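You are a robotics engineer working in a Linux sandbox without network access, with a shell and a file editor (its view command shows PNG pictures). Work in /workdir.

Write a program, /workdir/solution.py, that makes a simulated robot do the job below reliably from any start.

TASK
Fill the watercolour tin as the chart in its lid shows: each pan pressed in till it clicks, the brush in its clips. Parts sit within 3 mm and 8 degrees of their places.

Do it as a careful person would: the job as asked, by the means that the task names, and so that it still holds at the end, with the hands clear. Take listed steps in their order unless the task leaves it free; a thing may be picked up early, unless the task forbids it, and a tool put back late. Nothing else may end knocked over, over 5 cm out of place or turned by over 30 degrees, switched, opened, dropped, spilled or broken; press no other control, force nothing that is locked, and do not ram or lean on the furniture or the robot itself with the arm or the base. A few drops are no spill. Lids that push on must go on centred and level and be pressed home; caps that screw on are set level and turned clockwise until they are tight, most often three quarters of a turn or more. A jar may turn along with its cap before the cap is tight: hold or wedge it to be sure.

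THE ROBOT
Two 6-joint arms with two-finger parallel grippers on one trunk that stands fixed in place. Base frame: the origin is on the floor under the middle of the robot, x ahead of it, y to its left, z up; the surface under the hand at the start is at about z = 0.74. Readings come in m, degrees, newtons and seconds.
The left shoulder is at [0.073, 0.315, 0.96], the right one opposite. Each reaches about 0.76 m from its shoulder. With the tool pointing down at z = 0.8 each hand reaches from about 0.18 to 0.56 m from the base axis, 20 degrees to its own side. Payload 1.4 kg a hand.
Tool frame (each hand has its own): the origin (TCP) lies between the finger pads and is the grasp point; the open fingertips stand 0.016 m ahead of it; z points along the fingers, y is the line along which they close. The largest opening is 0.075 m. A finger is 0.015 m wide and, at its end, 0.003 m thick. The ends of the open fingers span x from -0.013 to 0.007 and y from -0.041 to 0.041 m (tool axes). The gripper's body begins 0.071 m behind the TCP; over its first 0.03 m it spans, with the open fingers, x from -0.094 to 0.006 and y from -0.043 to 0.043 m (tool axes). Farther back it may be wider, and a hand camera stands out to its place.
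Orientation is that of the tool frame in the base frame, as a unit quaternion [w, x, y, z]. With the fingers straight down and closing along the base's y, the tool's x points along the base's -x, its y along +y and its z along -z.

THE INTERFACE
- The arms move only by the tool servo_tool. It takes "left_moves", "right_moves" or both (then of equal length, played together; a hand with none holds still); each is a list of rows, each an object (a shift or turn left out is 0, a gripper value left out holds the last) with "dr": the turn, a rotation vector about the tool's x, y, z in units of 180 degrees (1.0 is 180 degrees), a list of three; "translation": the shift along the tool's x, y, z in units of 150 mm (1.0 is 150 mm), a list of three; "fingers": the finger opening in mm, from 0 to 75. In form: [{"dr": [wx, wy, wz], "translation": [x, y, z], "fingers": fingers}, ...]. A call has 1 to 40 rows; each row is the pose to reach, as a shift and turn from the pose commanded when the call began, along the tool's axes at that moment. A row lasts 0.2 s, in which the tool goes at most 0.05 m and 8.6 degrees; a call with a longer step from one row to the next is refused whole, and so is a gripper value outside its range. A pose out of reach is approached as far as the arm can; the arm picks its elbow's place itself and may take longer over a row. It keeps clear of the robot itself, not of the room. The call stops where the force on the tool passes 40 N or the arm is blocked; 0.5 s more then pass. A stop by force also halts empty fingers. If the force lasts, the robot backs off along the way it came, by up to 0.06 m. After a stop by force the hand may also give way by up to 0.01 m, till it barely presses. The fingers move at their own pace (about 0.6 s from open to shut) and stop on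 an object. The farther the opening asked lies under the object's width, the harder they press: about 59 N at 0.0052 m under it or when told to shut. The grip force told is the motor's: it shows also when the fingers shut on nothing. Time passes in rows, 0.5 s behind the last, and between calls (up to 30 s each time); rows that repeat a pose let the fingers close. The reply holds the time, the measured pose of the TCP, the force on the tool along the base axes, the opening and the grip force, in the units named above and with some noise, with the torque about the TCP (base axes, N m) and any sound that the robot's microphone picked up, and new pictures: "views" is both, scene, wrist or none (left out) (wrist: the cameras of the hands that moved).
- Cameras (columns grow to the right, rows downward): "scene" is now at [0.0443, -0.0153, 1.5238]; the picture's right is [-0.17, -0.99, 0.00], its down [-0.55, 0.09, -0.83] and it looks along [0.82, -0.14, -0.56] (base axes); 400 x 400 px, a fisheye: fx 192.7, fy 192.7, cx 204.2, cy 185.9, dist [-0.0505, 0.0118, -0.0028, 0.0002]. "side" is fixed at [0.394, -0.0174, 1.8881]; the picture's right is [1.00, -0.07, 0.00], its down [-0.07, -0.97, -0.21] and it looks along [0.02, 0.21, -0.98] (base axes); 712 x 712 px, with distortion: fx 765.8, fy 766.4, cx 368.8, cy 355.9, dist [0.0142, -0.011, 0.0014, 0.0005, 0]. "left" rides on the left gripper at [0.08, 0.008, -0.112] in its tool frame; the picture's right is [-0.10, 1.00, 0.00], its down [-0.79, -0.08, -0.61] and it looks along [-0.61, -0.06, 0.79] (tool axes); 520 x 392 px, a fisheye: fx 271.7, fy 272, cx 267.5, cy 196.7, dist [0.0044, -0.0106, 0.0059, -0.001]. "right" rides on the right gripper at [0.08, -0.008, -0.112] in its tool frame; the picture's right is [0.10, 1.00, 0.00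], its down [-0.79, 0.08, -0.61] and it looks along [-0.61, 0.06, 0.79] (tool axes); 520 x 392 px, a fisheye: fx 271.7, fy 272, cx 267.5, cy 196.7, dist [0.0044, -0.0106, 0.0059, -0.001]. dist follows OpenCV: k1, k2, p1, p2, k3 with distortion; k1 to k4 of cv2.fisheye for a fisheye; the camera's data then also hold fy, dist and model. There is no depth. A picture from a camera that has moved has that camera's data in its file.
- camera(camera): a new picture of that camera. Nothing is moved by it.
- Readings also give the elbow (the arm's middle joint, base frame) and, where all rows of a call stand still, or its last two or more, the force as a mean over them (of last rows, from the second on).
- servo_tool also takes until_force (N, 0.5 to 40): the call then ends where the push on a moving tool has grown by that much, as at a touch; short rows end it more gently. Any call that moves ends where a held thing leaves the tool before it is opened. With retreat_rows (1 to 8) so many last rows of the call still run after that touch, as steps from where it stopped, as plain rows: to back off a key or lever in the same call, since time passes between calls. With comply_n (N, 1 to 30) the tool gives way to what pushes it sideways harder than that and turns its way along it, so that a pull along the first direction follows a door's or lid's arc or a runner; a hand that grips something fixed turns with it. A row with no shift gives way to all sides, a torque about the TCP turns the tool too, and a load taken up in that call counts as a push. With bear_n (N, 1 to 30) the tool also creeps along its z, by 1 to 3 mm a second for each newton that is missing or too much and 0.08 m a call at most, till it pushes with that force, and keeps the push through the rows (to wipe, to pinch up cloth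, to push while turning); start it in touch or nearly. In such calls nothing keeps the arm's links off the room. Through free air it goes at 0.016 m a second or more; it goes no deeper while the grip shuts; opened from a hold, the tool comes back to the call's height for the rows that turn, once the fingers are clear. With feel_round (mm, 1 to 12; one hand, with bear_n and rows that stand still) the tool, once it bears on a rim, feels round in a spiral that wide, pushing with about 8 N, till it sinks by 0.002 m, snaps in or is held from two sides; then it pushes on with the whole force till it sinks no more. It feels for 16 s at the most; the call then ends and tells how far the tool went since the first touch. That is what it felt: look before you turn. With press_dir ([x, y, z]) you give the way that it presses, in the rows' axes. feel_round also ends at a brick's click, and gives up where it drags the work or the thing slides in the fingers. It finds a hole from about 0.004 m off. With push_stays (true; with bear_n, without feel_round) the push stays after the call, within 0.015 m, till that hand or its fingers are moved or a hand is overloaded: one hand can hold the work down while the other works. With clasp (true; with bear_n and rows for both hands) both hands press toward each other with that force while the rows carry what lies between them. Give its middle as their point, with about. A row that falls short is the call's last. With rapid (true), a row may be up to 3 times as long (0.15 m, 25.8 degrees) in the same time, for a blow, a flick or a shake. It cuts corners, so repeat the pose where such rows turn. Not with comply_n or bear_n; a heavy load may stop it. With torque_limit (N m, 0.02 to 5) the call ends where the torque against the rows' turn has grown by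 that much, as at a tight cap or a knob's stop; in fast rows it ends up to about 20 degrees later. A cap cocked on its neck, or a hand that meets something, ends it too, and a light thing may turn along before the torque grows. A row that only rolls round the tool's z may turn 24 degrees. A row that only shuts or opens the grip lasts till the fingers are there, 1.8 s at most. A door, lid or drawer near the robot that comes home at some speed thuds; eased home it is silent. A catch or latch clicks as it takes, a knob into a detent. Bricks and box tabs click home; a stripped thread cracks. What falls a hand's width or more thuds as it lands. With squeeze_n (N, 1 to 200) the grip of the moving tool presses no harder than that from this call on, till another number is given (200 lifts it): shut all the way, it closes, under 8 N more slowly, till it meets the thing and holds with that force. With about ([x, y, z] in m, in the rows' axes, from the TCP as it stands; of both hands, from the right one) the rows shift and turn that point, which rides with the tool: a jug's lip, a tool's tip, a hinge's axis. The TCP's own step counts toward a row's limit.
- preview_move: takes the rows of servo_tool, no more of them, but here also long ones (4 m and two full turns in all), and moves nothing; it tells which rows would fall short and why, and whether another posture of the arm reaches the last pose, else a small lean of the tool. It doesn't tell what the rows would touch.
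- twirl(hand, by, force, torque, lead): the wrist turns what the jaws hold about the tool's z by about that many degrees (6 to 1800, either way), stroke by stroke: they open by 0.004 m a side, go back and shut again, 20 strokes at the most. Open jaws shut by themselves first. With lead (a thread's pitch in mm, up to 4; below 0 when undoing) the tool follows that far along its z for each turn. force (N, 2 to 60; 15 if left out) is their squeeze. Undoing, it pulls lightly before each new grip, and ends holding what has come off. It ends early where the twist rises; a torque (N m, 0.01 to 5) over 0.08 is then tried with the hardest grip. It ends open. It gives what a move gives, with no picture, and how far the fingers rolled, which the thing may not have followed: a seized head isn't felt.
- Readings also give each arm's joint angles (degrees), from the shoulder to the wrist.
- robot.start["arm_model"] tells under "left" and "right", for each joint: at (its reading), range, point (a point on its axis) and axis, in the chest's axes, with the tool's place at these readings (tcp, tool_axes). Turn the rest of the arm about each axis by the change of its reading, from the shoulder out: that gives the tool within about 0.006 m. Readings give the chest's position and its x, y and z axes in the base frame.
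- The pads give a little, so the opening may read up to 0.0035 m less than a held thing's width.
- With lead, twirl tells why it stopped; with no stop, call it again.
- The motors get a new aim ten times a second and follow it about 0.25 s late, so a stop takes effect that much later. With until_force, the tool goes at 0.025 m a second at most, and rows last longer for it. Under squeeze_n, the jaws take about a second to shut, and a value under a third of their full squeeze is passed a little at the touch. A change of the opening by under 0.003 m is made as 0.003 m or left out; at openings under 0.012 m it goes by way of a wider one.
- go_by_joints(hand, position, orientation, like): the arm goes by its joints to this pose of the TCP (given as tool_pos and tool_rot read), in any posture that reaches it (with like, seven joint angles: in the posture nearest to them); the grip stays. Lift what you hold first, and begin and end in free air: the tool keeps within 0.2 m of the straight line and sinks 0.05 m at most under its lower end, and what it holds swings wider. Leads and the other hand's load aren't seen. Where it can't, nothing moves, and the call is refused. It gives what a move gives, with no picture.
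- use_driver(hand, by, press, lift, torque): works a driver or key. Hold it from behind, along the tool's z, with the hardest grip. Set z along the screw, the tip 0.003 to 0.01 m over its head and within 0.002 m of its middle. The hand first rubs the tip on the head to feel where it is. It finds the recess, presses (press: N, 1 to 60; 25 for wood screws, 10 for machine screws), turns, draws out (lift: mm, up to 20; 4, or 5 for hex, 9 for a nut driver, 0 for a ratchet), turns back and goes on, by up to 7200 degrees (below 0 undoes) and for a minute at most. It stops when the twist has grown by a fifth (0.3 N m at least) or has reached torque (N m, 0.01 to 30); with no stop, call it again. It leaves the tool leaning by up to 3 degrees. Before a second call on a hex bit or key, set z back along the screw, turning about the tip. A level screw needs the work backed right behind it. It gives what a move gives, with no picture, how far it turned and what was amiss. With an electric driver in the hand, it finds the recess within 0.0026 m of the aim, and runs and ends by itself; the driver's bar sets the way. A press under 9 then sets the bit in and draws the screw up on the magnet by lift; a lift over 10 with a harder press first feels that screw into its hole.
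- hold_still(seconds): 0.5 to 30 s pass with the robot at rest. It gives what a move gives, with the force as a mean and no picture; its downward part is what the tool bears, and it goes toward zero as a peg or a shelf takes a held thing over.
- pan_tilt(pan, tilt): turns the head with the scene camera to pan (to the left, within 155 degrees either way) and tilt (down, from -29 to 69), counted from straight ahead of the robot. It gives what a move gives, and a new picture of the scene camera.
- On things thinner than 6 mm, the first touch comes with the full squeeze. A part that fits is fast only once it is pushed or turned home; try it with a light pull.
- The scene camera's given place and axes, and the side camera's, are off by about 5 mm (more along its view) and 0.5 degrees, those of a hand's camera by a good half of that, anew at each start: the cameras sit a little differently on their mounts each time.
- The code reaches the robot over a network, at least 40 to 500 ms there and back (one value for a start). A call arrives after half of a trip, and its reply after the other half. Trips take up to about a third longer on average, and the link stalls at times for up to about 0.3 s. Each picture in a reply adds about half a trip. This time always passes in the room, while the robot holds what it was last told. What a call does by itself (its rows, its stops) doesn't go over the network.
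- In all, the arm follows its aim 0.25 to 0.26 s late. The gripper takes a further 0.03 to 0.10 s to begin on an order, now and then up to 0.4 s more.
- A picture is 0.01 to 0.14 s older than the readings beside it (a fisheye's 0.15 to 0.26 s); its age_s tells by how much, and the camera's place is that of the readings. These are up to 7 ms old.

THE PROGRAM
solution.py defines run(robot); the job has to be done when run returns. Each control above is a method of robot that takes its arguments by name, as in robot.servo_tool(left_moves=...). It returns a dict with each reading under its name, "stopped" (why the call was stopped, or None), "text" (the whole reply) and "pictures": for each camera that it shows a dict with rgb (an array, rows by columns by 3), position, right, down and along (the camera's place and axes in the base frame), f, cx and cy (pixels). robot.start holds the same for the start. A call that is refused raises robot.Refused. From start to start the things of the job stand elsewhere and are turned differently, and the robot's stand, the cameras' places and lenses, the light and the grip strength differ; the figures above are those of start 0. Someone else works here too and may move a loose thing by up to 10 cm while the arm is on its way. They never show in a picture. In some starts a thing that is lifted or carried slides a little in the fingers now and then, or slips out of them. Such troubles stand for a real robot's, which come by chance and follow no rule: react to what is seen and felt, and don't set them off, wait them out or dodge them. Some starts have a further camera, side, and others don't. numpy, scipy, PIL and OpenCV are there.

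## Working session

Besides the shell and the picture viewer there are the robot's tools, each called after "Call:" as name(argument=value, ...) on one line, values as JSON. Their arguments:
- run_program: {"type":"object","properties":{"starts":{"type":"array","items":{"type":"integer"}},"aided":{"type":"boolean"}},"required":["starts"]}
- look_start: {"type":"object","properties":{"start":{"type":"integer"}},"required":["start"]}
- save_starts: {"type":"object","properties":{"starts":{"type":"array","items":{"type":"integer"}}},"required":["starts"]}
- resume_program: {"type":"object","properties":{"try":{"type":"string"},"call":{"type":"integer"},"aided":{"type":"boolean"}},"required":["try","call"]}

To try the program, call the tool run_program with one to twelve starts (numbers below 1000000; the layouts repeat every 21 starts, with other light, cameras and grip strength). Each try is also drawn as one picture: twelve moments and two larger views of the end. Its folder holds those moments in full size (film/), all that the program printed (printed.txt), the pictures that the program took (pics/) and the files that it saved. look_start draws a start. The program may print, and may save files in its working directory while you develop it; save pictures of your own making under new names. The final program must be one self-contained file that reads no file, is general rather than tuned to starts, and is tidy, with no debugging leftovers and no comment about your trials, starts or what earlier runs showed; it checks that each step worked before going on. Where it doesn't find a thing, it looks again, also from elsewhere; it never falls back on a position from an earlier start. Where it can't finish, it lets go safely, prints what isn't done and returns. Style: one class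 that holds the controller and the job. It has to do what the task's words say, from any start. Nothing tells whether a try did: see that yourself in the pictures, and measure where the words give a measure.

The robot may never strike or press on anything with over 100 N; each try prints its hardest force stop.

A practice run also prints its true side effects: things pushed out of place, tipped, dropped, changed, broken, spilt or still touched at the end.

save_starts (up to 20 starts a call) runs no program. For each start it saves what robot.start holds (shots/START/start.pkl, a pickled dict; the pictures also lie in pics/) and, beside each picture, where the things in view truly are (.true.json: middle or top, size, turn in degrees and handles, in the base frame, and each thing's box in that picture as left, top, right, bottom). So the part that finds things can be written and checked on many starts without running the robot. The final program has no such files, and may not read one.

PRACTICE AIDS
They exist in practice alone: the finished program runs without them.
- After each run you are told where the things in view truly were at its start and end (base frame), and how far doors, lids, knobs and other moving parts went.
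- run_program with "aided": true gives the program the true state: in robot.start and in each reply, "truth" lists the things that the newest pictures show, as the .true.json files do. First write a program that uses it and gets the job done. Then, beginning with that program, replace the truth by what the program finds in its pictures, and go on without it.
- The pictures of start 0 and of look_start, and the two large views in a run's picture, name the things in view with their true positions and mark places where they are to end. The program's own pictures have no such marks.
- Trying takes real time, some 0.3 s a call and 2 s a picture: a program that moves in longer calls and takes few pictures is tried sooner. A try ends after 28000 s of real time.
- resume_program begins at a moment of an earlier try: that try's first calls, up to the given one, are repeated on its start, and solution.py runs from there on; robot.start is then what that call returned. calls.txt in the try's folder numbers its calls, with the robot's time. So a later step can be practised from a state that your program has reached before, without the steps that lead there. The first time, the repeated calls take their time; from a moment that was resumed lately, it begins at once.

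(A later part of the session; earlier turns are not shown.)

```bash
cd /workdir; ls; ls dev; ls runs; cat dev/p1.py
```

```text
dev
pics
runs
shots
solution.py
start0
__pycache__
an1.py
an2.pkl
an2.py
an3.py
an4.py
an5.py
an6.py
an7.py
an8.pkl
an8.py
ba1.py
ba2.pkl
ba2.py
ba3.pkl
ba3.py
ba4.pkl
ba4.py
c2.py
cam.py
chk.py
collect.py
data.py
ef.py
fake.py
fing.py
h.py
k2.py
kin.py
log009.pkl
log014.pkl
m1.png
m2.png
mont.py
mount.py
ov.py
ov2.py
p1.py
p2.py
pba.py
pf.py
reach.py
rec.py
rect.py
summ.py
t.png
tile.py
002_start1
004_start0
005_start21
006_start5
007_start26
008_start26
009_start26
010_start26
011_start26
012_start26
013_start26
014_start26
015_start26
016_start27
016_start28
016_start30
016_start34
016_start36
016_start37
from types import SimpleNamespace

import cv2
import numpy as np
from scipy.ndimage import label
from scipy.spatial.transform import Rotation
from scipy.special import ndtr

DEG = np.pi / 180
UP = np.array([0.0, 0.0, 1.0])
TABLE = 0.74
SAFE_HEIGHT = 0.872


# ---------------------------------------------------------------- geometry

def frame(rotation=np.eye(3), origin=(0, 0, 0)):
    """Homogeneous transform(s) from rotation(s) and origin(s)."""
    rotation, origin = np.asarray(rotation, float), np.asarray(origin, float)
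    T = np.zeros(np.broadcast_shapes(rotation.shape[:-2], origin.shape[:-1]) + (4, 4))
    T[..., :3, :3], T[..., :3, 3], T[..., 3, 3] = rotation, origin, 1
    return T


def shift(origin):
    return frame(origin=origin)


def spin(axis, angle):
    """Rotation(s) about a coordinate axis."""
    angle = np.asarray(angle, float)
    T = np.tile(np.eye(4), angle.shape + (1, 1))
    i, j = (axis + 1) % 3, (axis + 2) % 3
    T[..., i, i] = T[..., j, j] = np.cos(angle)
    T[..., j, i], T[..., i, j] = np.sin(angle), -np.sin(angle)
    return T


def twist(x):
    """Transform(s) from six numbers: a rotation vector and a shift."""
    x = np.asarray(x, float)
    turns = Rotation.from_rotvec(x[..., :3].reshape(-1, 3)).as_matrix()
    return frame(turns.reshape(x.shape[:-1] + (3, 3)), x[..., 3:])


def untwist(T):
    turns = Rotation.from_matrix(T[..., :3, :3].reshape(-1, 3, 3)).as_rotvec()
    return np.concatenate([turns.reshape(T.shape[:-2] + (3,)), T[..., :3, 3]], -1)


def inverse(T):
    back = np.swapaxes(T[..., :3, :3], -1, -2)
    return frame(back, -(back @ T[..., :3, 3:])[..., 0])


def apply(T, points):
    """Points (n, 3) through transform(s) T."""
    return np.asarray(points, float) @ np.swapaxes(T[..., :3, :3], -1, -2) + T[..., None, :3, 3]


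def place(T):
    return T[..., :3, 3]


def norm(v):
    return np.linalg.norm(v, axis=-1)


def unit(v):
    return v / (norm(v)[..., None] + 1e-12)


def grid(*axes):
    """All combinations of the values given, one a row."""
    return np.stack(np.meshgrid(*axes, indexing="ij"), -1).reshape(-1, len(axes)).astype(float)


# ---------------------------------------------------------------- the arms

DOWN = frame(np.diag([-1, 1, -1]))
SHOULDER = {"left": (0.06, 0.3, 0), "right": (0.06, -0.3, 0)}
JOINT_SIGN = {"left": np.array([-1, 1, 1, 1, 1, 1]), "right": np.array([1, 1, 1, 1, -1, -1])}
JOINT_ZERO = np.array([0, 0, 90, 90, 90, 0])
JOINT_LOW = np.array([-100, -88, -64, -178, -88, -118]) * DEG
JOINT_HIGH = np.array([100, 118, 85, -2, 88, 118]) * DEG
STIFFNESS = np.array([80, 80, 80, 10, 10, 10])
HIP, UPPER_ARM, FOREARM, WRIST_DROP = 0.02, 0.264, (0.245, 0, 0.06), 0.074
WRIST_TO_TOOL = (0.044, 0, 0.1664)


def forward(base, q):
    """Tool pose(s) for joint angles q."""
    T = base @ spin(2, q[..., 0]) @ shift((HIP, 0, 0)) @ spin(1, q[..., 1]) @ shift((0, 0, UPPER_ARM))
    T = T @ spin(1, q[..., 2]) @ shift(FOREARM) @ spin(1, q[..., 3]) @ shift((0, 0, -WRIST_DROP))
    return T @ spin(0, q[..., 4]) @ spin(2, q[..., 5]) @ DOWN @ shift(WRIST_TO_TOOL)


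def backward(base, T):
    """Joint angles for tool pose(s) T, and how far they stay from the limits."""
    wrist = inverse(base) @ T @ shift(np.negative(WRIST_TO_TOOL)) @ DOWN
    x, y, z = np.moveaxis(place(wrist), -1, 0)
    swing = np.arctan2(y, x)
    M = spin(2, -swing) @ wrist
    lean = np.arctan2(M[..., 0, 2], M[..., 2, 2])
    out, z = np.hypot(x, y) - HIP + WRIST_DROP * np.sin(lean), z + WRIST_DROP * np.cos(lean)
    fore = np.hypot(FOREARM[0], FOREARM[2])
    bend = np.arccos(np.clip((out ** 2 + z ** 2 - UPPER_ARM ** 2 - fore ** 2) / (2 * UPPER_ARM * fore), -1, 1))
    lift = np.arctan2(out, z) - np.arctan2(fore * np.sin(bend), UPPER_ARM + fore * np.cos(bend))
    elbow = bend - np.arctan2(FOREARM[0], FOREARM[2])
    q = np.stack([swing, lift, elbow, lean - lift - elbow, -np.arcsin(np.clip(M[..., 1, 2], -1, 1)),
                  np.arctan2(M[..., 1, 0], M[..., 1, 1])], -1)
    return q, np.minimum(q - JOINT_LOW, JOINT_HIGH - q).min(-1)


def jacobian(base, q):
    """How the tool point moves with each joint."""
    points = place(forward(base, q + np.vstack([np.zeros(6), 1e-5 * np.eye(6)])))
    return (points[1:] - points[0]).T / 1e-5


def hand_balls(gap):
    """The hand as balls in the tool frame: centres and radii."""
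    balls = []
    for z in (0.016, 0.011, 0.004, -0.005, -0.016, -0.03, -0.045, -0.06):
        thick = np.interp(-z, (-0.016, 0.01, 0.05), (0.0025, 0.0065, 0.02))
        back = z - 0.02
        for x in np.linspace(back + thick / 2, 0.0065 - thick / 2, 3 if z > 0.01 else 5):
            balls += [(x, side * (gap + thick) / 2, z - thick / 2, thick / 2 + 0.0004) for side in (-1, 1)]
    balls += [(x, y, -0.088, 0.019) for x in (-0.078, -0.055, -0.032, -0.009) for y in (-0.03, 0, 0.03)]
    balls += [(-0.044, 0, -0.125, 0.052), (-0.044, 0, -0.19, 0.06), (0.02, 0, -0.125, 0.012),
              (0.05, 0, -0.125, 0.012), (0.087, 0, -0.121, 0.024)]
    return np.array(balls)


def clearance(poses, balls, boxes):
    """The least distance from balls carried at each pose to any of the boxes (pose, half size)."""
    centres = apply(poses, balls[:, :3])
    least = np.full(centres.shape[:-1], np.inf)
    for pose, half in boxes:
        d = np.abs((centres - place(pose)) @ pose[:3, :3]) - half
        least = np.minimum(least, norm(np.maximum(d, 0)) + np.minimum(d.max(-1), 0))
    return (least - balls[:, 3]).min(-1)


LID = shift((0, 0.046, 0.013)) @ spin(0, 68 * DEG)


def tin_boxes(tin):
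    """The tin's tray and lid as boxes."""
    return [(tin @ shift((0, 0, 0.0065)), np.array([0.103, 0.0465, 0.0065])),
            (tin @ LID @ shift((0, 0.047, -0.004)), np.array([0.103, 0.047, 0.005]))]
```

```bash
cd /workdir; cat dev/p2.py; cat dev/rec.py; cat dev/data.py
```

```text
from p1 import *


# ---------------------------------------------------------------- pictures

LINEAR = ((np.arange(256) / 255) ** 2.2).astype(np.float32)
CAMERA_MOUNT = {"left": twist((-0.4966, -0.5474, 1.6017, 0.0801, 0.0078, -0.1108)),
                "right": twist((-0.5338, -0.4838, 1.4155, 0.08, -0.0079, -0.1115))}


def make_view(picture, pose):
    """A fisheye picture with its lens, its pose and the mask of pixels that show the room."""
    rgb = np.asarray(picture["rgb"], np.uint8)
    view = SimpleNamespace(rgb=rgb, pose=pose, focal=np.array([picture["f"], picture["fy"]]),
                           centre=np.array([picture["cx"], picture["cy"]]), dist=picture["dist"],
                           light=LINEAR[rgb], free=np.zeros(rgb.shape[:2], np.uint8))
    view.free[2:-2, 2:-2] = 1
    rows, columns = np.indices(rgb.shape[:2])
    view.free[np.hypot(columns - view.centre[0], rows - view.centre[1]) > 1.02 * view.focal[0]] = 0
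    return view


def lens(view, angle):
    square = angle ** 2
    return 1 + square * np.polyval(view.dist[3::-1], square)


def pixels(view, points):
    """Where points given in the camera's frame show."""
    radius = np.hypot(points[..., 0], points[..., 1]) + 1e-12
    angle = np.minimum(np.arctan2(radius, points[..., 2]), 1.5)
    return points[..., :2] * (angle * lens(view, angle) / radius)[..., None] * view.focal + view.centre


def rays(view, uv):
    """The directions of pixels in the camera's frame."""
    m = (uv - view.centre) / view.focal
    radius = angle = norm(m) + 1e-12
    for _ in range(5):
        angle = radius / lens(view, angle)
    return np.concatenate([m * (np.sin(angle) / radius)[..., None], np.cos(angle)[..., None]], -1)


def project(view, points):
    """Where points given in the base frame show."""
    return pixels(view, (points - place(view.pose)) @ view.pose[:3, :3])


def sample(image, uv, method=cv2.INTER_LINEAR):
    """The image at pixels uv (any shape); zero outside it."""
    flat = uv.reshape(-1, 2).astype(np.float32)
    padded = np.resize(flat, (len(flat) // 512 + 1, 512, 2))
    values = cv2.remap(image, padded, None, method).reshape((-1,) + image.shape[2:])
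    return values[:len(flat)].reshape(uv.shape[:-1] + image.shape[2:])


def in_sight(view, uv):
    return sample(view.free, uv, cv2.INTER_NEAREST) > 0


def cover(view, points, grow=0):
    """Take the outline of points (camera frame) out of the view's free pixels."""
    hull = cv2.convexHull(np.round(pixels(view, points)).astype(np.int32))
    cv2.fillConvexPoly(view.free, hull, 0)
    cv2.polylines(view.free, [hull], True, 0, 1 + 2 * grow)


def cover_hand(view, mount, gap):
    """Mask the fingers and the gripper's body."""
    for side in (-1, 1):
        outline = [(x, side * (gap / 2 + y), z) for z, thick in ((0.016, 0.0025), (-0.01, 0.0075), (-0.058, 0.028))
                   for x in (z - 0.02, 0.0065) for y in (0, thick)]
        cover(view, apply(inverse(mount), outline[:8]), 2)
        cover(view, apply(inverse(mount), outline[4:]), 2)
    cover(view, apply(inverse(mount), grid((-0.094, 0.008), (-0.06, 0, 0.06), (-0.066, -0.1))), 4)


def hidden(eye, points, boxes):
    """Which points lie behind one of the boxes as seen from the eye."""
    behind = np.zeros(len(points), bool)
    for pose, half in boxes:
        start, ends = apply(inverse(pose), [eye])[0], apply(inverse(pose), points)
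        times = (np.array([-half, half])[:, None] - start) / (ends - start + 1e-12)
        enter, leave = times.min(0).max(-1), times.max(0).min(-1)
        behind |= (enter < leave) & (enter < 0.995) & (leave > 0)
    return behind


def find_edges(image, uv, normals, reach):
    """The offset along each normal to the steepest rise of the image, and the rise's contrast."""
    steps = np.arange(-reach - 1.5, reach + 1.6, 0.5)
    along = normals[:, ::-1] * (-1, 1)
    lines = uv[:, None, None] + normals[:, None, None] * steps[:, None, None] + along[:, None, None] * [[-1], [0], [1]]
    profile = sample(image, lines, cv2.INTER_CUBIC).mean(2)
    rise, steps = profile[:, 2:] - profile[:, :-2], steps[1:-1]
    row = np.arange(len(uv))
    k = (rise * np.exp(-0.5 * (steps / reach) ** 2))[:, 2:-2].argmax(1) + 2
    before, peak, after = rise[row, k - 1], rise[row, k], rise[row, k + 1]
    offset = np.clip(0.5 * (before - after) / np.minimum(before - 2 * peak + after, -1e-9), -1, 1)
    return steps[k] + 0.5 * offset, peak / (profile[row, k + 1] + 0.01)


def edge_normals(view, pose, edges):
    """Pixels of edge points (point, tangent, bright side), and normals towards the bright side."""
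    uv, ahead, bright = pixels(view, apply(pose, edges[0] + 1e-4 * np.array([0 * edges[1], edges[1], edges[2]])))
    normals = unit((ahead - uv)[:, ::-1] * (-1, 1))
    return uv, normals * np.sign(((bright - uv) * normals).sum(-1))[:, None]


def edge_points(segments):
    """Points, tangents and bright sides along segments (start, end, bright side, count)."""
    rows = [(np.add(a, np.subtract(b, a) * (i + 0.5) / n), unit(np.subtract(b, a)), side)
            for a, b, side, n in segments for i in range(n)]
    return np.array(rows, float).transpose(1, 0, 2)


def least_squares(residuals, steps, spread, offset=0.0, scale=1.0, rounds=3):
    """Robust Gauss-Newton about zero, with a prior of the given spread about -offset."""
    x = np.zeros(len(steps))
    for _ in range(rounds):
        r = residuals(x + np.vstack([np.zeros(len(x)), np.diag(steps)]))
        slopes = (r[1:] - r[0]) / np.reshape(steps, (-1, 1))
        weighted = slopes / (scale ** 2 + r[0] ** 2)
        stiffness = weighted @ slopes.T + np.diag(1 / np.square(spread))
        x = x - np.linalg.solve(stiffness, weighted @ r[0] + (x + offset) / np.square(spread))
    return x, stiffness


# ---------------------------------------------------------------- the tin

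FLOOR, WELL_Y, WELL_PITCH, CLIP_Y = 0.0054, 0.0085, 0.022, -0.03
WELL_X = (np.arange(8) - 3.5) * WELL_PITCH
CARD = LID @ shift((0, 0, -0.0059))
SQUARES = apply(CARD, grid(WELL_X, [0.056], [0]))
PAN_ROW = (shift((0, WELL_Y, 0.011)), np.array([0.088, 0.016, 0.007]))


def tin_edges(eye):
    """The tin's borders between black and white that show from the eye (tin frame)."""
    tray, card = [], []
    for s in (-1, 1):
        z = FLOOR if s * eye[0] < 0.1 else 0.013
        tray.append(((s * 0.1001, -0.037, z), (s * 0.1001, 0.037, z), (-s, 0, 0), 18))
        z = FLOOR if s * eye[1] < 0.043 else 0.013
        tray.append(((-0.094, s * 0.043, z), (0.094, s * 0.043, z), (0, -s, 0), 32))
        if s * eye[0] < 0.1:
            tray.append(((s * 0.103, -0.037, 0.013), (s * 0.103, 0.037, 0.013), (s, 0, 0), 8))
        if s * eye[0] < 0.09:
            card.append(((s * 0.0979, 0.012, 0), (s * 0.0979, 0.08, 0), (-s, 0, 0), 10))
        for x in WELL_X:
            u = 0.056 + s * 0.0159
            card.append(((x + s * 0.0097, 0.043, 0), (x + s * 0.0097, 0.069, 0), (s, 0, 0), 4))
            card.append(((x - 0.007, u, 0), (x + 0.007, u, 0), (0, s, 0), 3))
    if eye[1] < 0.043:
        tray.append(((-0.094, -0.0463, 0.013), (0.094, -0.0463, 0.013), (0, -1, 0), 16))
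    card.append(((-0.09, 0.0077, 0), (0.09, 0.0077, 0), (0, 1, 0), 16))
    edges = edge_points(tray)
    if unit(eye - SQUARES[3]) @ CARD[:3, 2] > 0.2:
        chart = edge_points(card) @ CARD[:3, :3].T
        chart[0] += place(CARD)
        edges = np.concatenate([edges, chart], 1)
    lid = (CARD @ shift((0, 0.047, -0.002)), np.array([0.106, 0.05, 0.0015]))
    return edges[:, ~hidden(eye, edges[0], [PAN_ROW, lid])]


def track_tin(view, guess, reaches=(7, 5, 3, 2, 1.5)):
    """Fit the tin's edges. Gives its pose, the share and number of edges that fit, and the fit's stiffness."""
    image = cv2.GaussianBlur(view.light.min(2), (0, 0), 0.7)
    start = pose = inverse(view.pose) @ guess
    for reach in reaches:
        edges = tin_edges(place(inverse(pose)))
        uv, normals = edge_normals(view, pose, edges)
        shown = in_sight(view, uv) & in_sight(view, uv + 3 * normals) & in_sight(view, uv - 3 * normals)
        if shown.sum() < 30:
            return SimpleNamespace(pose=guess, share=0.0, count=0)
        points, uv, normals = edges[0, shown], uv[shown], normals[shown]
        offset, contrast = find_edges(image, uv, normals, reach)
        clear = contrast > 0.12

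        def residuals(x):
            moved = pixels(view, apply(pose @ twist(x), points[clear])) - uv[clear]
            return (moved * normals[clear]).sum(-1) - offset[clear] + 0.1

        x, stiffness = least_squares(residuals, [1e-4] * 3 + [1e-5] * 3, [0.03] * 3 + [0.01] * 3,
                                     untwist(inverse(start) @ pose), reach / 4)
        good = np.abs(residuals(x)) < 0.7
        pose = pose @ twist(x)
    return SimpleNamespace(pose=view.pose @ pose, share=good.sum() / shown.sum(), count=good.sum(),
                           stiffness=stiffness)
import pickle,cv2,numpy as np,copy,time
def pack(r):
    r=dict(r); P={}
    for k,p in (r.get('pictures') or {}).items():
        p=dict(p); p['png']=cv2.imencode('.png',p.pop('rgb'),[cv2.IMWRITE_PNG_COMPRESSION,1])[1]; P[k]=p
    r['pictures']=P; return r
def unpack(r):
    r=dict(r); r['pictures']={k:dict(p,rgb=cv2.imdecode(p['png'],1)) for k,p in r['pictures'].items()}; return r
class Rec:
    def __init__(s,robot,strip=False):
        s.r=robot; s.Refused=robot.Refused; s.f=open('log.pkl','wb'); s.n=0; s.strip=strip; s.note={}; s.hook=None
        pickle.dump(('start',{},pack(robot.start),{}),s.f); s.start=robot.start; s.last=robot.start
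    def __getattr__(s,name):
        def call(**kw):
            try: r=getattr(s.r,name)(**kw)
            except s.Refused as e:
                pickle.dump((name,kw,{'refused':str(e),'pictures':{}},{}),s.f); s.n+=1; raise
            s.n+=1; s.last=r; pickle.dump((name,kw,pack(r),s.hook() if s.hook else {}),s.f); s.f.flush(); return r
        return call
def load(run):
    L=[]; f=open(run+'/log.pkl','rb')
    while True:
        try: L.append(pickle.load(f))
        except EOFError: return L
import sys,glob; sys.path.insert(0,'/workdir/dev')
from p2 import *
import rec,pickle
np.set_printoptions(suppress=True,linewidth=220,precision=2)
JJ=[0,1,3,4,5,6]; BASE={h:shift(np.add(SHOULDER[h],(0,0,.96))) for h in SHOULDER}
def joints(r,h):
    q=np.radians((np.array(r[h+'_joint angles'])[JJ]-JOINT_ZERO)*JOINT_SIGN[h]); Jv=jacobian(BASE[h],q)
    return q+Jv.T@np.linalg.solve(Jv@Jv.T+np.eye(3)*.25**2,r[h+'_tool_pos']-place(forward(BASE[h],q)))
def given(p):
    U,_,V=np.linalg.svd(np.array([p['right'],p['down'],p['along']],float).T); return frame(U@V,p['position'])
def tinpose(t): return shift([*t['centre'][:2],TABLE])@spin(2,t['yaw']*DEG)
def shots(run,tags=None):
    L=rec.load(run); T={}; out=[]; qp={}
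    for i,(n,kw,r,x) in enumerate(L):
        T={**T,**{t['name']:t for t in r.get('truth',[])}}
        for h,p in r['pictures'].items():
            if h=='side' or (tags and x.get('tag') not in tags): continue
            p=dict(p,rgb=cv2.imdecode(p['png'],1)); v=make_view(p,given(p)); v.h=h; v.i=i; v.tag=x.get('tag'); v.T=T; v.r=r; v.run=run; v.pic=p
            if h!='scene':
                v.q=joints(r,h); v.gap=r[h+'_finger_gap']; v.pose=forward(BASE[h],v.q)@CAMERA_MOUNT[h]; cover_hand(v,CAMERA_MOUNT[h],v.gap)
                v.lag=x['qc'][h]-v.q if h in x.get('qc',{}) else None
            out.append(v)
    return out
def draw(v,pts,col=(0,255,255),im=None,s=1):
    im=cv2.resize(v.rgb,None,fx=s,fy=s,interpolation=cv2.INTER_CUBIC) if im is None else im
    for u in project(v,np.array(pts)): cv2.circle(im,tuple(np.round((u+.5)*s-.5).astype(int).tolist()),0 if s<2 else 1,col,-1)
    return im
def montage(ims,cols,out='dev/m1.png'):
    H=max(i.shape[0] for i in ims);W=max(i.shape[1] for i in ims)
    ims=[cv2.copyMakeBorder(i,0,H-i.shape[0],0,W-i.shape[1],cv2.BORDER_CONSTANT) for i in ims]
    while len(ims)%cols: ims.append(np.zeros_like(ims[0]))
    cv2.imwrite(out,np.vstack([np.hstack(ims[i:i+cols]) for i in range(0,len(ims),cols)])[...,::-1])
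RUNS=sorted(glob.glob('/workdir/runs/016_*'))
```

```bash
cd /workdir; cat dev/collect.py; cat dev/an8.py; cat solution.py; cat dev/fake.py
```

```text
from p1 import *
np.set_printoptions(suppress=True,linewidth=220,precision=2)
JJ=[0,1,3,4,5,6]
class G:
    def __init__(s,r):
        s.r=r; s.last=r.start; s.base={h:shift(np.add(SHOULDER[h],(0,0,.96))) for h in SHOULDER}; s.qc={}; s.tag=''
        s.lag={h:np.radians([[-.5,-1.5,-1.2,-1.3,-1.,-.85],[.5,1.5,.9,1.1,.9,.85]]) for h in SHOULDER}
        r.hook=lambda:dict(qc={h:v.copy() for h,v in s.qc.items()},tag=s.tag)
    def q(s,h): return np.radians((np.array(s.last[h+'_joint angles'])[JJ]-JOINT_ZERO)*JOINT_SIGN[h])
    def home(s,h,q):
        T=forward(s.base[h],q); s.qc[h]=q.copy(); o=Rotation.from_matrix(T[:3,:3]).as_quat()
        s.last=s.r.go_by_joints(hand=h,position=place(T).tolist(),orientation=np.roll(o,1).tolist())
    def rows(s,h,qs,fingers=None,**kw):
        Q=[s.qc[h]]
        for q in qs:
            a=Q[-1]; T=forward(s.base[h],np.linspace(a,q,9)); d=untwist(inverse(T[:-1])@T[1:])
            n=int(8*max(norm(d[:,3:]).max()/.046,norm(d[:,:3]).max()/DEG/8))+1; Q+=list(np.linspace(a,q,n+1)[1:])
        Q=np.array(Q)
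        for i in range(0,len(Q)-1,40):
            T=forward(s.base[h],Q[i:i+41]); d=untwist(inverse(T[0])@T[1:]); end=i+41>=len(Q)
            rows=[dict(dr=(x[:3]/np.pi).tolist(),translation=(x[3:]/.15).tolist(),**({} if fingers is None else dict(fingers=fingers))) for x in d]
            s.qc[h]=Q[i:i+41][-1]; s.last=s.r.servo_tool(**{h+'_moves':rows},**(kw if end else {}))
            assert not s.last['stopped'],s.last['stopped']
    def up(s,h,q):
        Q=q-np.outer(np.arange(60)*DEG,np.eye(6)[1]); B=hand_balls(.05)
        return Q[np.argmax((apply(forward(s.base[h],Q),B[:,:3])[...,2]-B[:,3]).min(1)>SAFE_HEIGHT)]
    def travel(s,h,q,**kw):
        a=s.q(h); ua,ub=s.up(h,a),s.up(h,q); path=[a]+[s.up(h,x) for x in np.linspace(ua,ub,5)]+[q]; out=[]; lag=s.qc[h]-a
        for u,v in zip(path,path[1:]):
            if abs(u-v).max()<1e-6: continue
            lag=np.where(abs(v-u)>.2*DEG,s.lag[h][(v>u).astype(int),np.arange(6)],lag); out.append(v+lag)
        s.rows(h,out+out[-1:]*2,**kw)
    def step(s,h,qt,n,**kw):
        q=s.q(h); e=qt-q; L=s.lag[h]; lag=np.where(abs(e)>.05*DEG,L[(e>0).astype(int),np.arange(6)],L.mean(0))
        s.rows(h,list(np.linspace(q,qt,n+1)[1:]+lag)+[qt+lag]*2,**kw)
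def run(robot):
    g=G(robot); rng=np.random.default_rng(int(abs(robot.start['right_tool_pos'][1])*1e4))
    park={h:np.radians([s*42,5,12,-17,0,0]) for h,s in(('left',1),('right',-1))}
    for h in park:
        g.home(h,g.q(h)); g.travel(h,park[h],fingers=75)
    g.tag='scene'; g.last=robot.pan_tilt(pan=0,tilt=62); T={t['name']:t for t in robot.start['truth']+g.last['truth']}
    pose=lambda t:shift(t['centre'])@spin(2,t['yaw']*DEG)
    tin=pose(T['watercolour tin']); tin[2,3]=TABLE
    boxes=tin_boxes(tin)+[(shift((.5,0,.667)),np.array([1,1,.1])),(shift((.85,0,.75)),np.array([.2,1,.1]))]
    pans=[t for n,t in T.items() if n.endswith(' pan')]
    for h,sg in(('left',1),('right',-1)):
        def view(make,tag,gap=42,margin=.018):
            for _ in range(300):
                q,m=backward(g.base[h],make())
                if m>6*DEG and clearance(forward(g.base[h],np.linspace(q,g.up(h,q),8)),hand_balls(gap*1e-3),boxes).min()>margin:
                    g.tag=tag; g.travel(h,q,fingers=gap,views='wrist'); return q
        def tool(p,yaw,pitch): return shift(p)@spin(2,yaw)@DOWN@spin(1,-pitch*DEG)
        U=rng.uniform
        q=view(lambda:tool((.36,sg*.36,.87),0,10),'finger',75)
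        for gap in(20,45): g.rows(h,[g.qc[h]]*4,fingers=gap,views='wrist')
        mine=[t for t in pans if t['centre'][1]*sg>tin[1,3]*sg]; mid=np.mean([t['centre'] for t in mine],0)
        def look(at,d):
            R=tool((0,0,0),U(-2,2),U(-20,25)); return shift(at+R[:3,:3]@[.06*d/.25,0,-1*d]*1+R[:3,:3]@[.03,0,.112])@R
        for k in range(3): view(lambda:look(mid+[U(-.03,.03),U(-.03,.03),0],U(.22,.27)),'survey')
        for t in mine+[T['travel brush']]*(2*(sg<0)):
            q=view(lambda:tool(np.add(t['centre'],(0,0,U(.05,.065))),t['yaw']*DEG+np.pi*rng.integers(2),U(0,35)),'close')
        for k in range(5): view(lambda:look(place(tin)+[U(-.03,.03),U(-.03,.03),0],U(.2,.28)),'tin')
        for k in range(3):
            q=view(lambda:tin@tool((U(-.077,.077),.009,U(.05,.06)),np.pi*rng.integers(2),U(0,35)),'well',30,.012)
            if q is not None:
                g.tag='step'
                for j in range(4): g.step(h,q+U(-1,1,6)*DEG*[.5,.6,.6,1,1,1]*(U(size=6)>.3),1+j%2*2)
        g.tag='park'; g.travel(h,park[h])
from data import *
import time
COL=np.array([[240,180,20],[240,105,28],[205,35,40],[110,52,135],[45,72,170],[45,130,60],[135,68,35],[42,36,38]],float)
def coarse(v,tin,W=36):
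    pose=inverse(v.pose)@tin; img=cv2.GaussianBlur(v.rgb.min(2).astype(np.float32),(0,0),2.5)
    G=np.dstack([cv2.Sobel(img,cv2.CV_32F,1,0),cv2.Sobel(img,cv2.CV_32F,0,1)])/8*v.free[...,None]
    uv,n=edge_normals(v,pose,tin_edges(place(inverse(pose)))); S=grid(np.arange(-W,W+1,2),np.arange(-W,W+1,2))
    sc=np.clip((sample(G,uv+S[:,None])*n).sum(-1),-6,6).sum(1)
    if (place(inverse(pose))-SQUARES[3])@CARD[:3,2]>0:
        col=sample(v.rgb,pixels(v,apply(pose,SQUARES))+S[:,None])+15.; C=COL+15
        sc+=100*np.exp(-(norm(col/col.sum(-1,keepdims=True)-C/C.sum(-1,keepdims=True))/.08)**2)[:,:7].sum(1)
    s=S[sc.argmax()]; return v.pose@twist([-s[1]/272,s[0]/272,0,0,0,0])@pose
out=[]
for run in RUNS:
    for v in shots(run,('tin','well','survey','close','finger')):
        tin=tinpose(v.T['watercolour tin']); t0=time.time(); f=track_tin(v,coarse(v,tin))
        if f.count<60 or f.share<.5: continue
        cam=tin@inverse(f.pose)@v.pose; tool=cam@inverse(CAMERA_MOUNT[v.h]); rd=forward(BASE[v.h],v.q)
        C=np.linalg.inv(f.stiffness); sd=np.sqrt(np.diag(C))
        out.append(dict(run=run,h=v.h,i=v.i,q=v.q,lag=v.lag,rel=inverse(v.pose)@f.pose,tin=tin,S=f.stiffness,tag=v.tag,count=f.count,share=f.share))
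        if run in RUNS[:2]: print(run[-2:],v.h[0],v.i,v.tag,f.count,'%.2f'%f.share,'rot',untwist(tool@inverse(rd))[:3]/DEG,'tcp',(place(tool)-place(rd))*1e3,'sd',sd[:3]/DEG,sd[3:]*1e3)
pickle.dump(out,open('dev/an8.pkl','wb')); print(len(out))
import sys
sys.path.insert(0,'/workdir/dev')
import rec,collect
def run(robot): collect.run(rec.Rec(robot))
import sys; sys.path.insert(0,'/workdir/dev')
from p1 import *
import pickle,cam
class Fake:
    Refused=KeyError
    def __init__(s,n):
        s.start=pickle.load(open(f'/workdir/shots/{n}/start.pkl','rb')); s.start['truth']=list(cam.truth(n).values()); s.r=dict(s.start); s.T={}; s.n=0; s.rows=0; s.pics=0
    def set(s,h,T):
        q,m=backward(shift(np.add(SHOULDER[h],(0,0,.96))),T); assert m>0,(np.degrees(q),m)
        s.T[h]=T; s.r={**s.r,h+'_joint angles':np.insert(np.degrees(q)*JOINT_SIGN[h]+JOINT_ZERO,2,0),'stopped':None}
    def go_by_joints(s,hand,position,orientation): s.set(hand,frame(Rotation.from_quat(np.roll(orientation,-1)).as_matrix(),position)); return s.r
    def pan_tilt(s,**k): return s.r
    def servo_tool(s,**k):
        s.n+=1; s.pics+='views' in k
        for h in SHOULDER:
            T=s.T.get(h)
            for w in k.get(h+'_moves',[]):
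                N=T@twist(np.r_[np.multiply(w['dr'],np.pi),np.multiply(w['translation'],.15)]); d=untwist(inverse(s.T[h])@N); assert norm(d[:3])<8.6*DEG and norm(d[3:])<.05; s.set(h,N); s.rows+=1
        return s.r
if __name__=='__main__':
    import collect
    for n in (6,7,9,13,15,16,1,20):
        f=Fake(n); collect.run(f); print(n,f.n,f.rows,f.pics)
```

```bash
cd /workdir; cat dev/pf.py; cat dev/pba.py; cat dev/c2.py; cat dev/cam.py; cat dev/an5.py
```

```text
from ef import *
from scipy.special import ndtr
LIN=((np.arange(256)/255)**2.2).astype(np.float32)
SG=np.array([[x,y,z] for x in(-1,1) for y in(-1,1) for z in(-1,1)],float)
FACES=np.array([[0,1,3,2],[4,6,7,5],[0,4,5,1],[2,3,7,6],[0,2,6,4],[1,5,7,3]])
def boxcover(rays,V,sig):
    # V: 8 corners in camera frame. returns coverage per face (6,N)
    P=V[FACES]; n=np.cross(P[:,1]-P[:,0],P[:,2]-P[:,0]); vis=(n*P[:,0]).sum(1)<0
    out=np.zeros((6,len(rays)))
    E=np.cross(np.roll(P,-1,1),P)[vis]; E/=np.linalg.norm(E,axis=-1,keepdims=True)
    C=ndtr(E@rays.T/sig)
    out[vis]=np.clip(C[:,0]+C[:,2]-1,0,1)*np.clip(C[:,1]+C[:,3]-1,0,1)
    return out
P0=dict(hx=.0095,hy=.015,hz=.0055,tap=0.,px=.0083,py=.0138,ph=.001,sig=1.)
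def layers(rays,R,t,g):
    sig=g['sig']/272
    body=SG*[g['hx'],g['hy'],g['hz']]; body[:,:2]-=g['tap']*SG[:,:2]*(SG[:,2:]<0); body[:,2]+=g['hz']-.006
    paint=SG*[g['px'],g['py'],g['ph']/2]+[0,0,2*g['hz']-.006+g['ph']/2]
    B=boxcover(rays,body@R.T+t,sig); Pn=boxcover(rays,paint@R.T+t,sig)
    a=Pn.sum(0); b=B.sum(0)
    rim=np.clip(B[5]-a,0,1); tot=np.clip(B[:5].sum(0)+rim+a,0,1)
    return np.vstack([B[:5],rim,Pn[:4].sum(0),Pn[5]]),1-tot
def setup(c,m,R,t,g,ring=3):
    uv=c.pc((SG*[.0095,.015,.006])@R.T+t); M=np.zeros(c.rgb.shape[:2],np.uint8); cv2.fillConvexPoly(M,cv2.convexHull(np.round(uv).astype(np.int32)),1)
    M=cv2.dilate(M,cv2.getStructuringElement(cv2.MORPH_ELLIPSE,(2*ring+1,)*2))&(1-m)
    v,u=np.nonzero(M); px=np.stack([u,v],1).astype(float); d=px-uv.mean(0); a=np.arctan2(d[:,1],d[:,0])
    K=12; bg=np.clip(1-abs((a[None]*K/2/np.pi-np.arange(K)[:,None]+K/2)%K-K/2),0,1)
    return c.rayc(px),LIN[c.rgb[v,u]].astype(float),bg,px
def resid(S,R,t,g,ret=False):
    rays,I,bg,px=S; L,o=layers(rays,R,t,g); A=np.vstack([L,bg*o]).T
    w=1/np.sqrt(I.mean(1)+.03)[:,None]
    Aw=A*w; col=np.linalg.solve(Aw.T@Aw+1e-3*np.eye(A.shape[1]),Aw.T@(I*w))
    if ret: return A@col,col
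    return ((A@col-I)*w).ravel()
import sys; sys.path.insert(0,'dev')
from pf import *
np.set_printoptions(suppress=True,linewidth=200,precision=2)
V,g0=pickle.load(open('dev/ba4.pkl','rb'))
T=truth(21); Rt=Rz(np.radians(-85)); o=np.array([.527,.088,.74])
g=dict(P0); obs=[]
for nm in('gamboge','lampblack','rose','umber','cadmium','mauve','turquoise','viridian'):
    p=T[nm+' pan']; Rp=Rt.T@Rz(np.radians(p['yaw'])); tp=Rt.T@(np.array(p['centre'])-o)
    for i,v in enumerate(V):
        if i==13: continue
        R=v['R1']@Rp;t=v['R1']@tp+v['t1']; uv=v['c'].pc((SG*[.012,.018,.008])@R.T+t)
        if visible(v['m'],uv).all() and np.linalg.norm(t)<.24 and np.hypot(*(uv.mean(0)-v['c'].c))<230: obs.append(dict(v=v,i=i,nm=nm,R=R,t=t,R0=R,t0=t))
print(len(obs))
names=['hx','hz','tap','px','py','ph']
for it in range(12):
    n=len(names); Hh=np.zeros((n+7*len(obs),)*2); gr=np.zeros(len(Hh))
    for j,ob in enumerate(obs):
        S=setup(ob['v']['c'],ob['v']['m'],ob['R'],ob['t'],g,4 if it<4 else 3); ob['S']=S; ob.setdefault('sig',1.3)
        f=lambda y,g=g:resid(S,rv(y[:3]*.01)@ob['R'],ob['t']+y[3:6]*1e-3,{**g,'sig':ob['sig']+y[6]})
        r=f(np.zeros(7)); Jm=np.stack([(f(np.zeros(7),{**g,k:g[k]+2e-5})-r)/.02*(it>=3) for k in names]+[(f(e*.02)-r)/.02 for e in np.eye(7)],1)
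        w=1/(1+(r/.04)**2); idx=np.r_[np.arange(n),n+7*j+np.arange(7)]
        Hh[np.ix_(idx,idx)]+=Jm.T@(Jm*w[:,None]); gr[idx]-=Jm.T@(r*w); ob['rms']=r.std()
    x=np.linalg.solve(Hh+.02*np.eye(len(Hh)),gr)
    for k,nm in enumerate(names): g[nm]+=x[k]*1e-3
    for j,ob in enumerate(obs): y=x[n+7*j:][:7]; ob['R']=rv(y[:3]*.01)@ob['R']; ob['t']=ob['t']+y[3:6]*1e-3; ob['sig']=max(.5,ob['sig']+y[6])
    if it%4==3: print({k:round(float(v)*1e3,2) for k,v in g.items()})
ims=[]
for ob in obs:
    print(ob['nm'][:5],ob['i'],'d %.3f'%np.linalg.norm(ob['t']),'rot',np.degrees(lg(ob['R0'].T@ob['R'])),'dt',ob['R0'].T@(ob['t']-ob['t0'])*1e3,'dist %.1f'%((np.linalg.norm(ob['t'])-np.linalg.norm(ob['t0']))*1e3),'sig %.2f rms %.3f'%(ob['sig'],ob['rms']))
    S=ob['S']; Im,_=resid(S,ob['R'],ob['t'],{**g,'sig':ob['sig']},True); im=ob['v']['c'].rgb.copy(); px=S[3].astype(int); im2=im.copy(); im2[px[:,1],px[:,0]]=255*np.clip(Im,0,1)**(1/2.2)
    u,v=px.mean(0); ims.append(cv2.resize(np.vstack([cv2.getRectSubPix(a,(70,70),(int(u)+.5,int(v)+.5)) for a in(im,im2)]),None,fx=3,fy=3,interpolation=0))
cv2.imwrite('dev/t.png',np.hstack(ims[:9])[...,::-1])
import pickle
from k2 import *
from kin import lg,q2R,R2q,J
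np.set_printoptions(suppress=True,linewidth=220,precision=2)
SIGN={'left':np.array([-1,1,1,1,1,1]),'right':np.array([1,1,1,1,-1,-1])}; ZERO=np.array([0,0,90,90,90,0])
def jac(base,q):
    Q=q+np.vstack([np.zeros(6),1e-5*np.eye(6)]); p,R=fk(base,Q)
    return np.vstack([(p[1:]-p[0]).T,Rotation.from_matrix(R[1:]@R[0].T).as_rotvec().T])/1e-5
def tool(yaw,pitch=0): return about(2,yaw*DEG)@FLIP@about(1,-pitch*DEG)
class C:
    def __init__(s,r):
        s.r=r; s.last=r.start; s.log=[('start',None,r.start)]; s.qc={}; s.qt={}
        s.lag={h:np.radians([[-.5,-1.7,-1.5,-1.3,-1.1,-.8],[.5,1.2,.8,1.3,1.1,.8]]) for h in BASE}
    def rec(s,n,kw,rep):
        if 'left_tool_pos' in rep: s.last=rep
        rep['qc']={h:v.copy() for h,v in s.qc.items()}
        s.log.append((n,kw,rep)); return rep
    def save(s): pickle.dump(s.log,open('log.pkl','wb'))
    def q(s,h):
        q=np.radians((np.array(s.last[h+'_joint angles'])[J]-ZERO)*SIGN[h]); Jv=jac(BASE[h],q)[:3]
        return q+Jv.T@np.linalg.solve(Jv@Jv.T+np.eye(3)*.25**2,s.last[h+'_tool_pos']-fk(BASE[h],q)[0])
    def pose(s,h): return fk(BASE[h],s.q(h))
    def home(s,h,p,R):
        s.qc[h]=ik(BASE[h],np.array(p,float),R)[0]; s.qt[h]=s.qc[h].copy()
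        return s.rec('go',{},s.r.go_by_joints(hand=h,position=list(map(float,p)),orientation=R2q(R)))
    def rows(s,h,qs,fingers=None,**kw):
        Q=[s.qc[h]]
        for q in qs:
            a=Q[-1]; (p0,p1),(R0,R1)=fk(BASE[h],np.array([a,q])); n=int(max(np.linalg.norm(p1-p0)/.043,np.linalg.norm(lg(R0.T@R1))/DEG/7.6))+1
            Q+=[a+(q-a)*i/n for i in range(1,n+1)]
        p0,R0=fk(BASE[h],s.qc[h]); P,R=fk(BASE[h],np.array(Q[1:])); rows=[]
        for p,r in zip(P,R):
            rows.append({'dr':(lg(R0.T@r)/np.pi).tolist(),'translation':(R0.T@(p-p0)/.15).tolist()})
            if fingers is not None: rows[-1]['fingers']=fingers
        kw[h+'_moves']=rows; s.qc[h]=np.array(qs[-1])
        return s.rec('servo',kw,s.r.servo_tool(**kw))
    def step(s,h,qt,tol=.1,hold=2,per=6,**kw):
        q=s.q(h); e=qt-q; mv=abs(e)>tol*DEG; L=s.lag[h]; up=(e>0).astype(int); lag=L[up,np.arange(6)]
        qc=np.where(mv,qt+lag,np.clip(s.qc[h],q+L[0]*.7+L[1]*.3,q+L[0]*.3+L[1]*.7)); q0=np.where(mv,q+lag,qc)
        n=int(np.clip(np.ceil(np.abs(e).sum()/DEG/per),1,36))
        rep=s.rows(h,[s.qc[h]]*0+([q0] if n>1 else [])+[q0+(qc-q0)*i/n for i in range(1,n+1)]+[qc]*hold,**kw); s.qt[h]=qt
        q1=s.q(h)
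        for j in range(6):
            if mv[j]:
                if abs(q1[j]-q[j])>.15*DEG: L[up[j],j]=qc[j]-q1[j]
                else: L[up[j],j]+=np.sign(e[j])*.08*DEG
        return rep
    def goto(s,h,p,R,it=1,tol=.12,say=True,**kw):
        qt,m=ik(BASE[h],np.array(p,float),R); assert m>0,(p,m)
        for i in range(it):
            s.step(h,qt,tol,**kw)
            if say: s.say(h)
            if abs(s.q(h)-qt).max()<tol*DEG*1.2: break
    def say(s,h,tag=''):
        L=s.last; print(len(s.log)-1,tag,'t%.0f'%L['time'],'e',(s.q(h)-s.qt[h])/DEG,'dp',(s.pose(h)[0]-fk(BASE[h],s.qt[h])[0])*1e3,'lag',(s.qc[h]-s.q(h))/DEG,'F',L[h+'_contact_force'],L['stopped'] or '')
    def true(s,name):
        T=s.last['truth']; T=T['things'] if isinstance(T,dict) else T
        return next((t for t in T if t['name']==name),None)
import numpy as np,cv2,json,glob,pickle
from kin import *
class Cam:
    def __init__(s,p):
        s.rgb=p['rgb']; s.pos=np.array(p['position'],float)
        U,_,V=np.linalg.svd(np.array([p['right'],p['down'],p['along']],float).T); s.R=U@V
        s.f=np.array([p['f'],p.get('fy',p['f'])]); s.c=np.array([p['cx'],p['cy']]); s.k=np.array(p.get('dist',[0]*5)); s.fish=p.get('model')=='fisheye'
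    def pc(s,X):
        r=np.hypot(X[...,0],X[...,1])+1e-12
        if s.fish:
            t=np.arctan2(r,X[...,2]); t2=t*t; k=s.k
            d=t*(1+t2*(k[0]+t2*(k[1]+t2*(k[2]+t2*k[3]))))
            return X[...,:2]*(d/r)[...,None]*s.f+s.c
        x=X[...,0]/X[...,2];y=X[...,1]/X[...,2]; r2=x*x+y*y;k=s.k
        a=1+r2*(k[0]+r2*(k[1]+r2*k[4]))
        return np.stack([x*a+2*k[2]*x*y+k[3]*(r2+2*x*x),y*a+k[2]*(r2+2*y*y)+2*k[3]*x*y],-1)*s.f+s.c
    def proj(s,X): return s.pc((np.asarray(X,float)-s.pos)@s.R)
    def rayc(s,uv):
        m=(np.asarray(uv,float)-s.c)/s.f; d=np.hypot(m[...,0],m[...,1])+1e-12; t=d.copy();k=s.k
        for _ in range(8):
            t2=t*t; t=d/(1+t2*(k[0]+t2*(k[1]+t2*(k[2]+t2*k[3]))))
        return np.concatenate([m*(np.sin(t)/d)[...,None],np.cos(t)[...,None]],-1)
    def sample(s,X):
        uv=s.proj(X).astype(np.float32); return cv2.remap(s.rgb,uv[...,0],uv[...,1],cv2.INTER_CUBIC)
def truth(s):
    th={}
    for f in sorted(glob.glob(f'/workdir/shots/{s}/pics/*.true.json')):
        for t in json.load(open(f))['things']: th[t['name']]=t
    return th
def Rz(a): return rv([0,0,a])
import sys; sys.path.insert(0,'dev')
from cam import *
from k2 import *
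np.set_printoptions(suppress=True,linewidth=200,precision=4)
st=pickle.load(open('shots/0/start.pkl','rb'))
for h,sg in(('left',[-1,1,1,1,1,1]),('right',[1,1,1,1,-1,-1])):
    q=np.radians((np.array(st[h+'_joint angles'])[J]-[0,0,90,90,90,0])*sg); p,R=fk(BASE[h],q); print(p,st[h+'_tool_pos'],np.degrees(lg(R@q2R(st[h+'_tool_rot']).T)),np.degrees(ik(BASE[h],p,R)[0]-q))
P=np.arange(-35,46,5)
def rng(h,p,Ro):
    out=[]
    for fl in(0,np.pi):
        R=Ro@about(2,fl)@FLIP@about(1,-P*DEG)
        m=np.minimum(ik(BASE[h],p+0*R[:,0],R)[1],ik(BASE[h],p+[0,0,.02]+0*R[:,0],R)[1])>5*DEG
        out+=list(P[m])
    if not out: return '   .'
    out=np.array(out); return '%4d'%out[np.abs(out-10).argmin()]
for s in range(21):
    T=truth(s); t=T['watercolour tin']; Rt=about(2,t['yaw']*DEG); o=np.array([*t['centre'][:2],.74])
    print('== %d tin %s yaw %d'%(s,o[:2],t['yaw']))
    for h in BASE:
        pk=''
        for n in('gamboge','cadmium','crimson','mauve','cobalt','viridian','umber','lampblack'):
            p=T.get(n+' pan'); pk+=rng(h,np.array(p['centre'])+[0,0,.016],about(2,p['yaw']*DEG)) if p else '   ?'
        print('  ',h[0],'wells',''.join(rng(h,o+Rt@[-.077+.022*i,.009,.028],Rt) for i in range(8)),' clip',rng(h,o+Rt@[0,-.03,.025],Rt),' pick',pk)
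```

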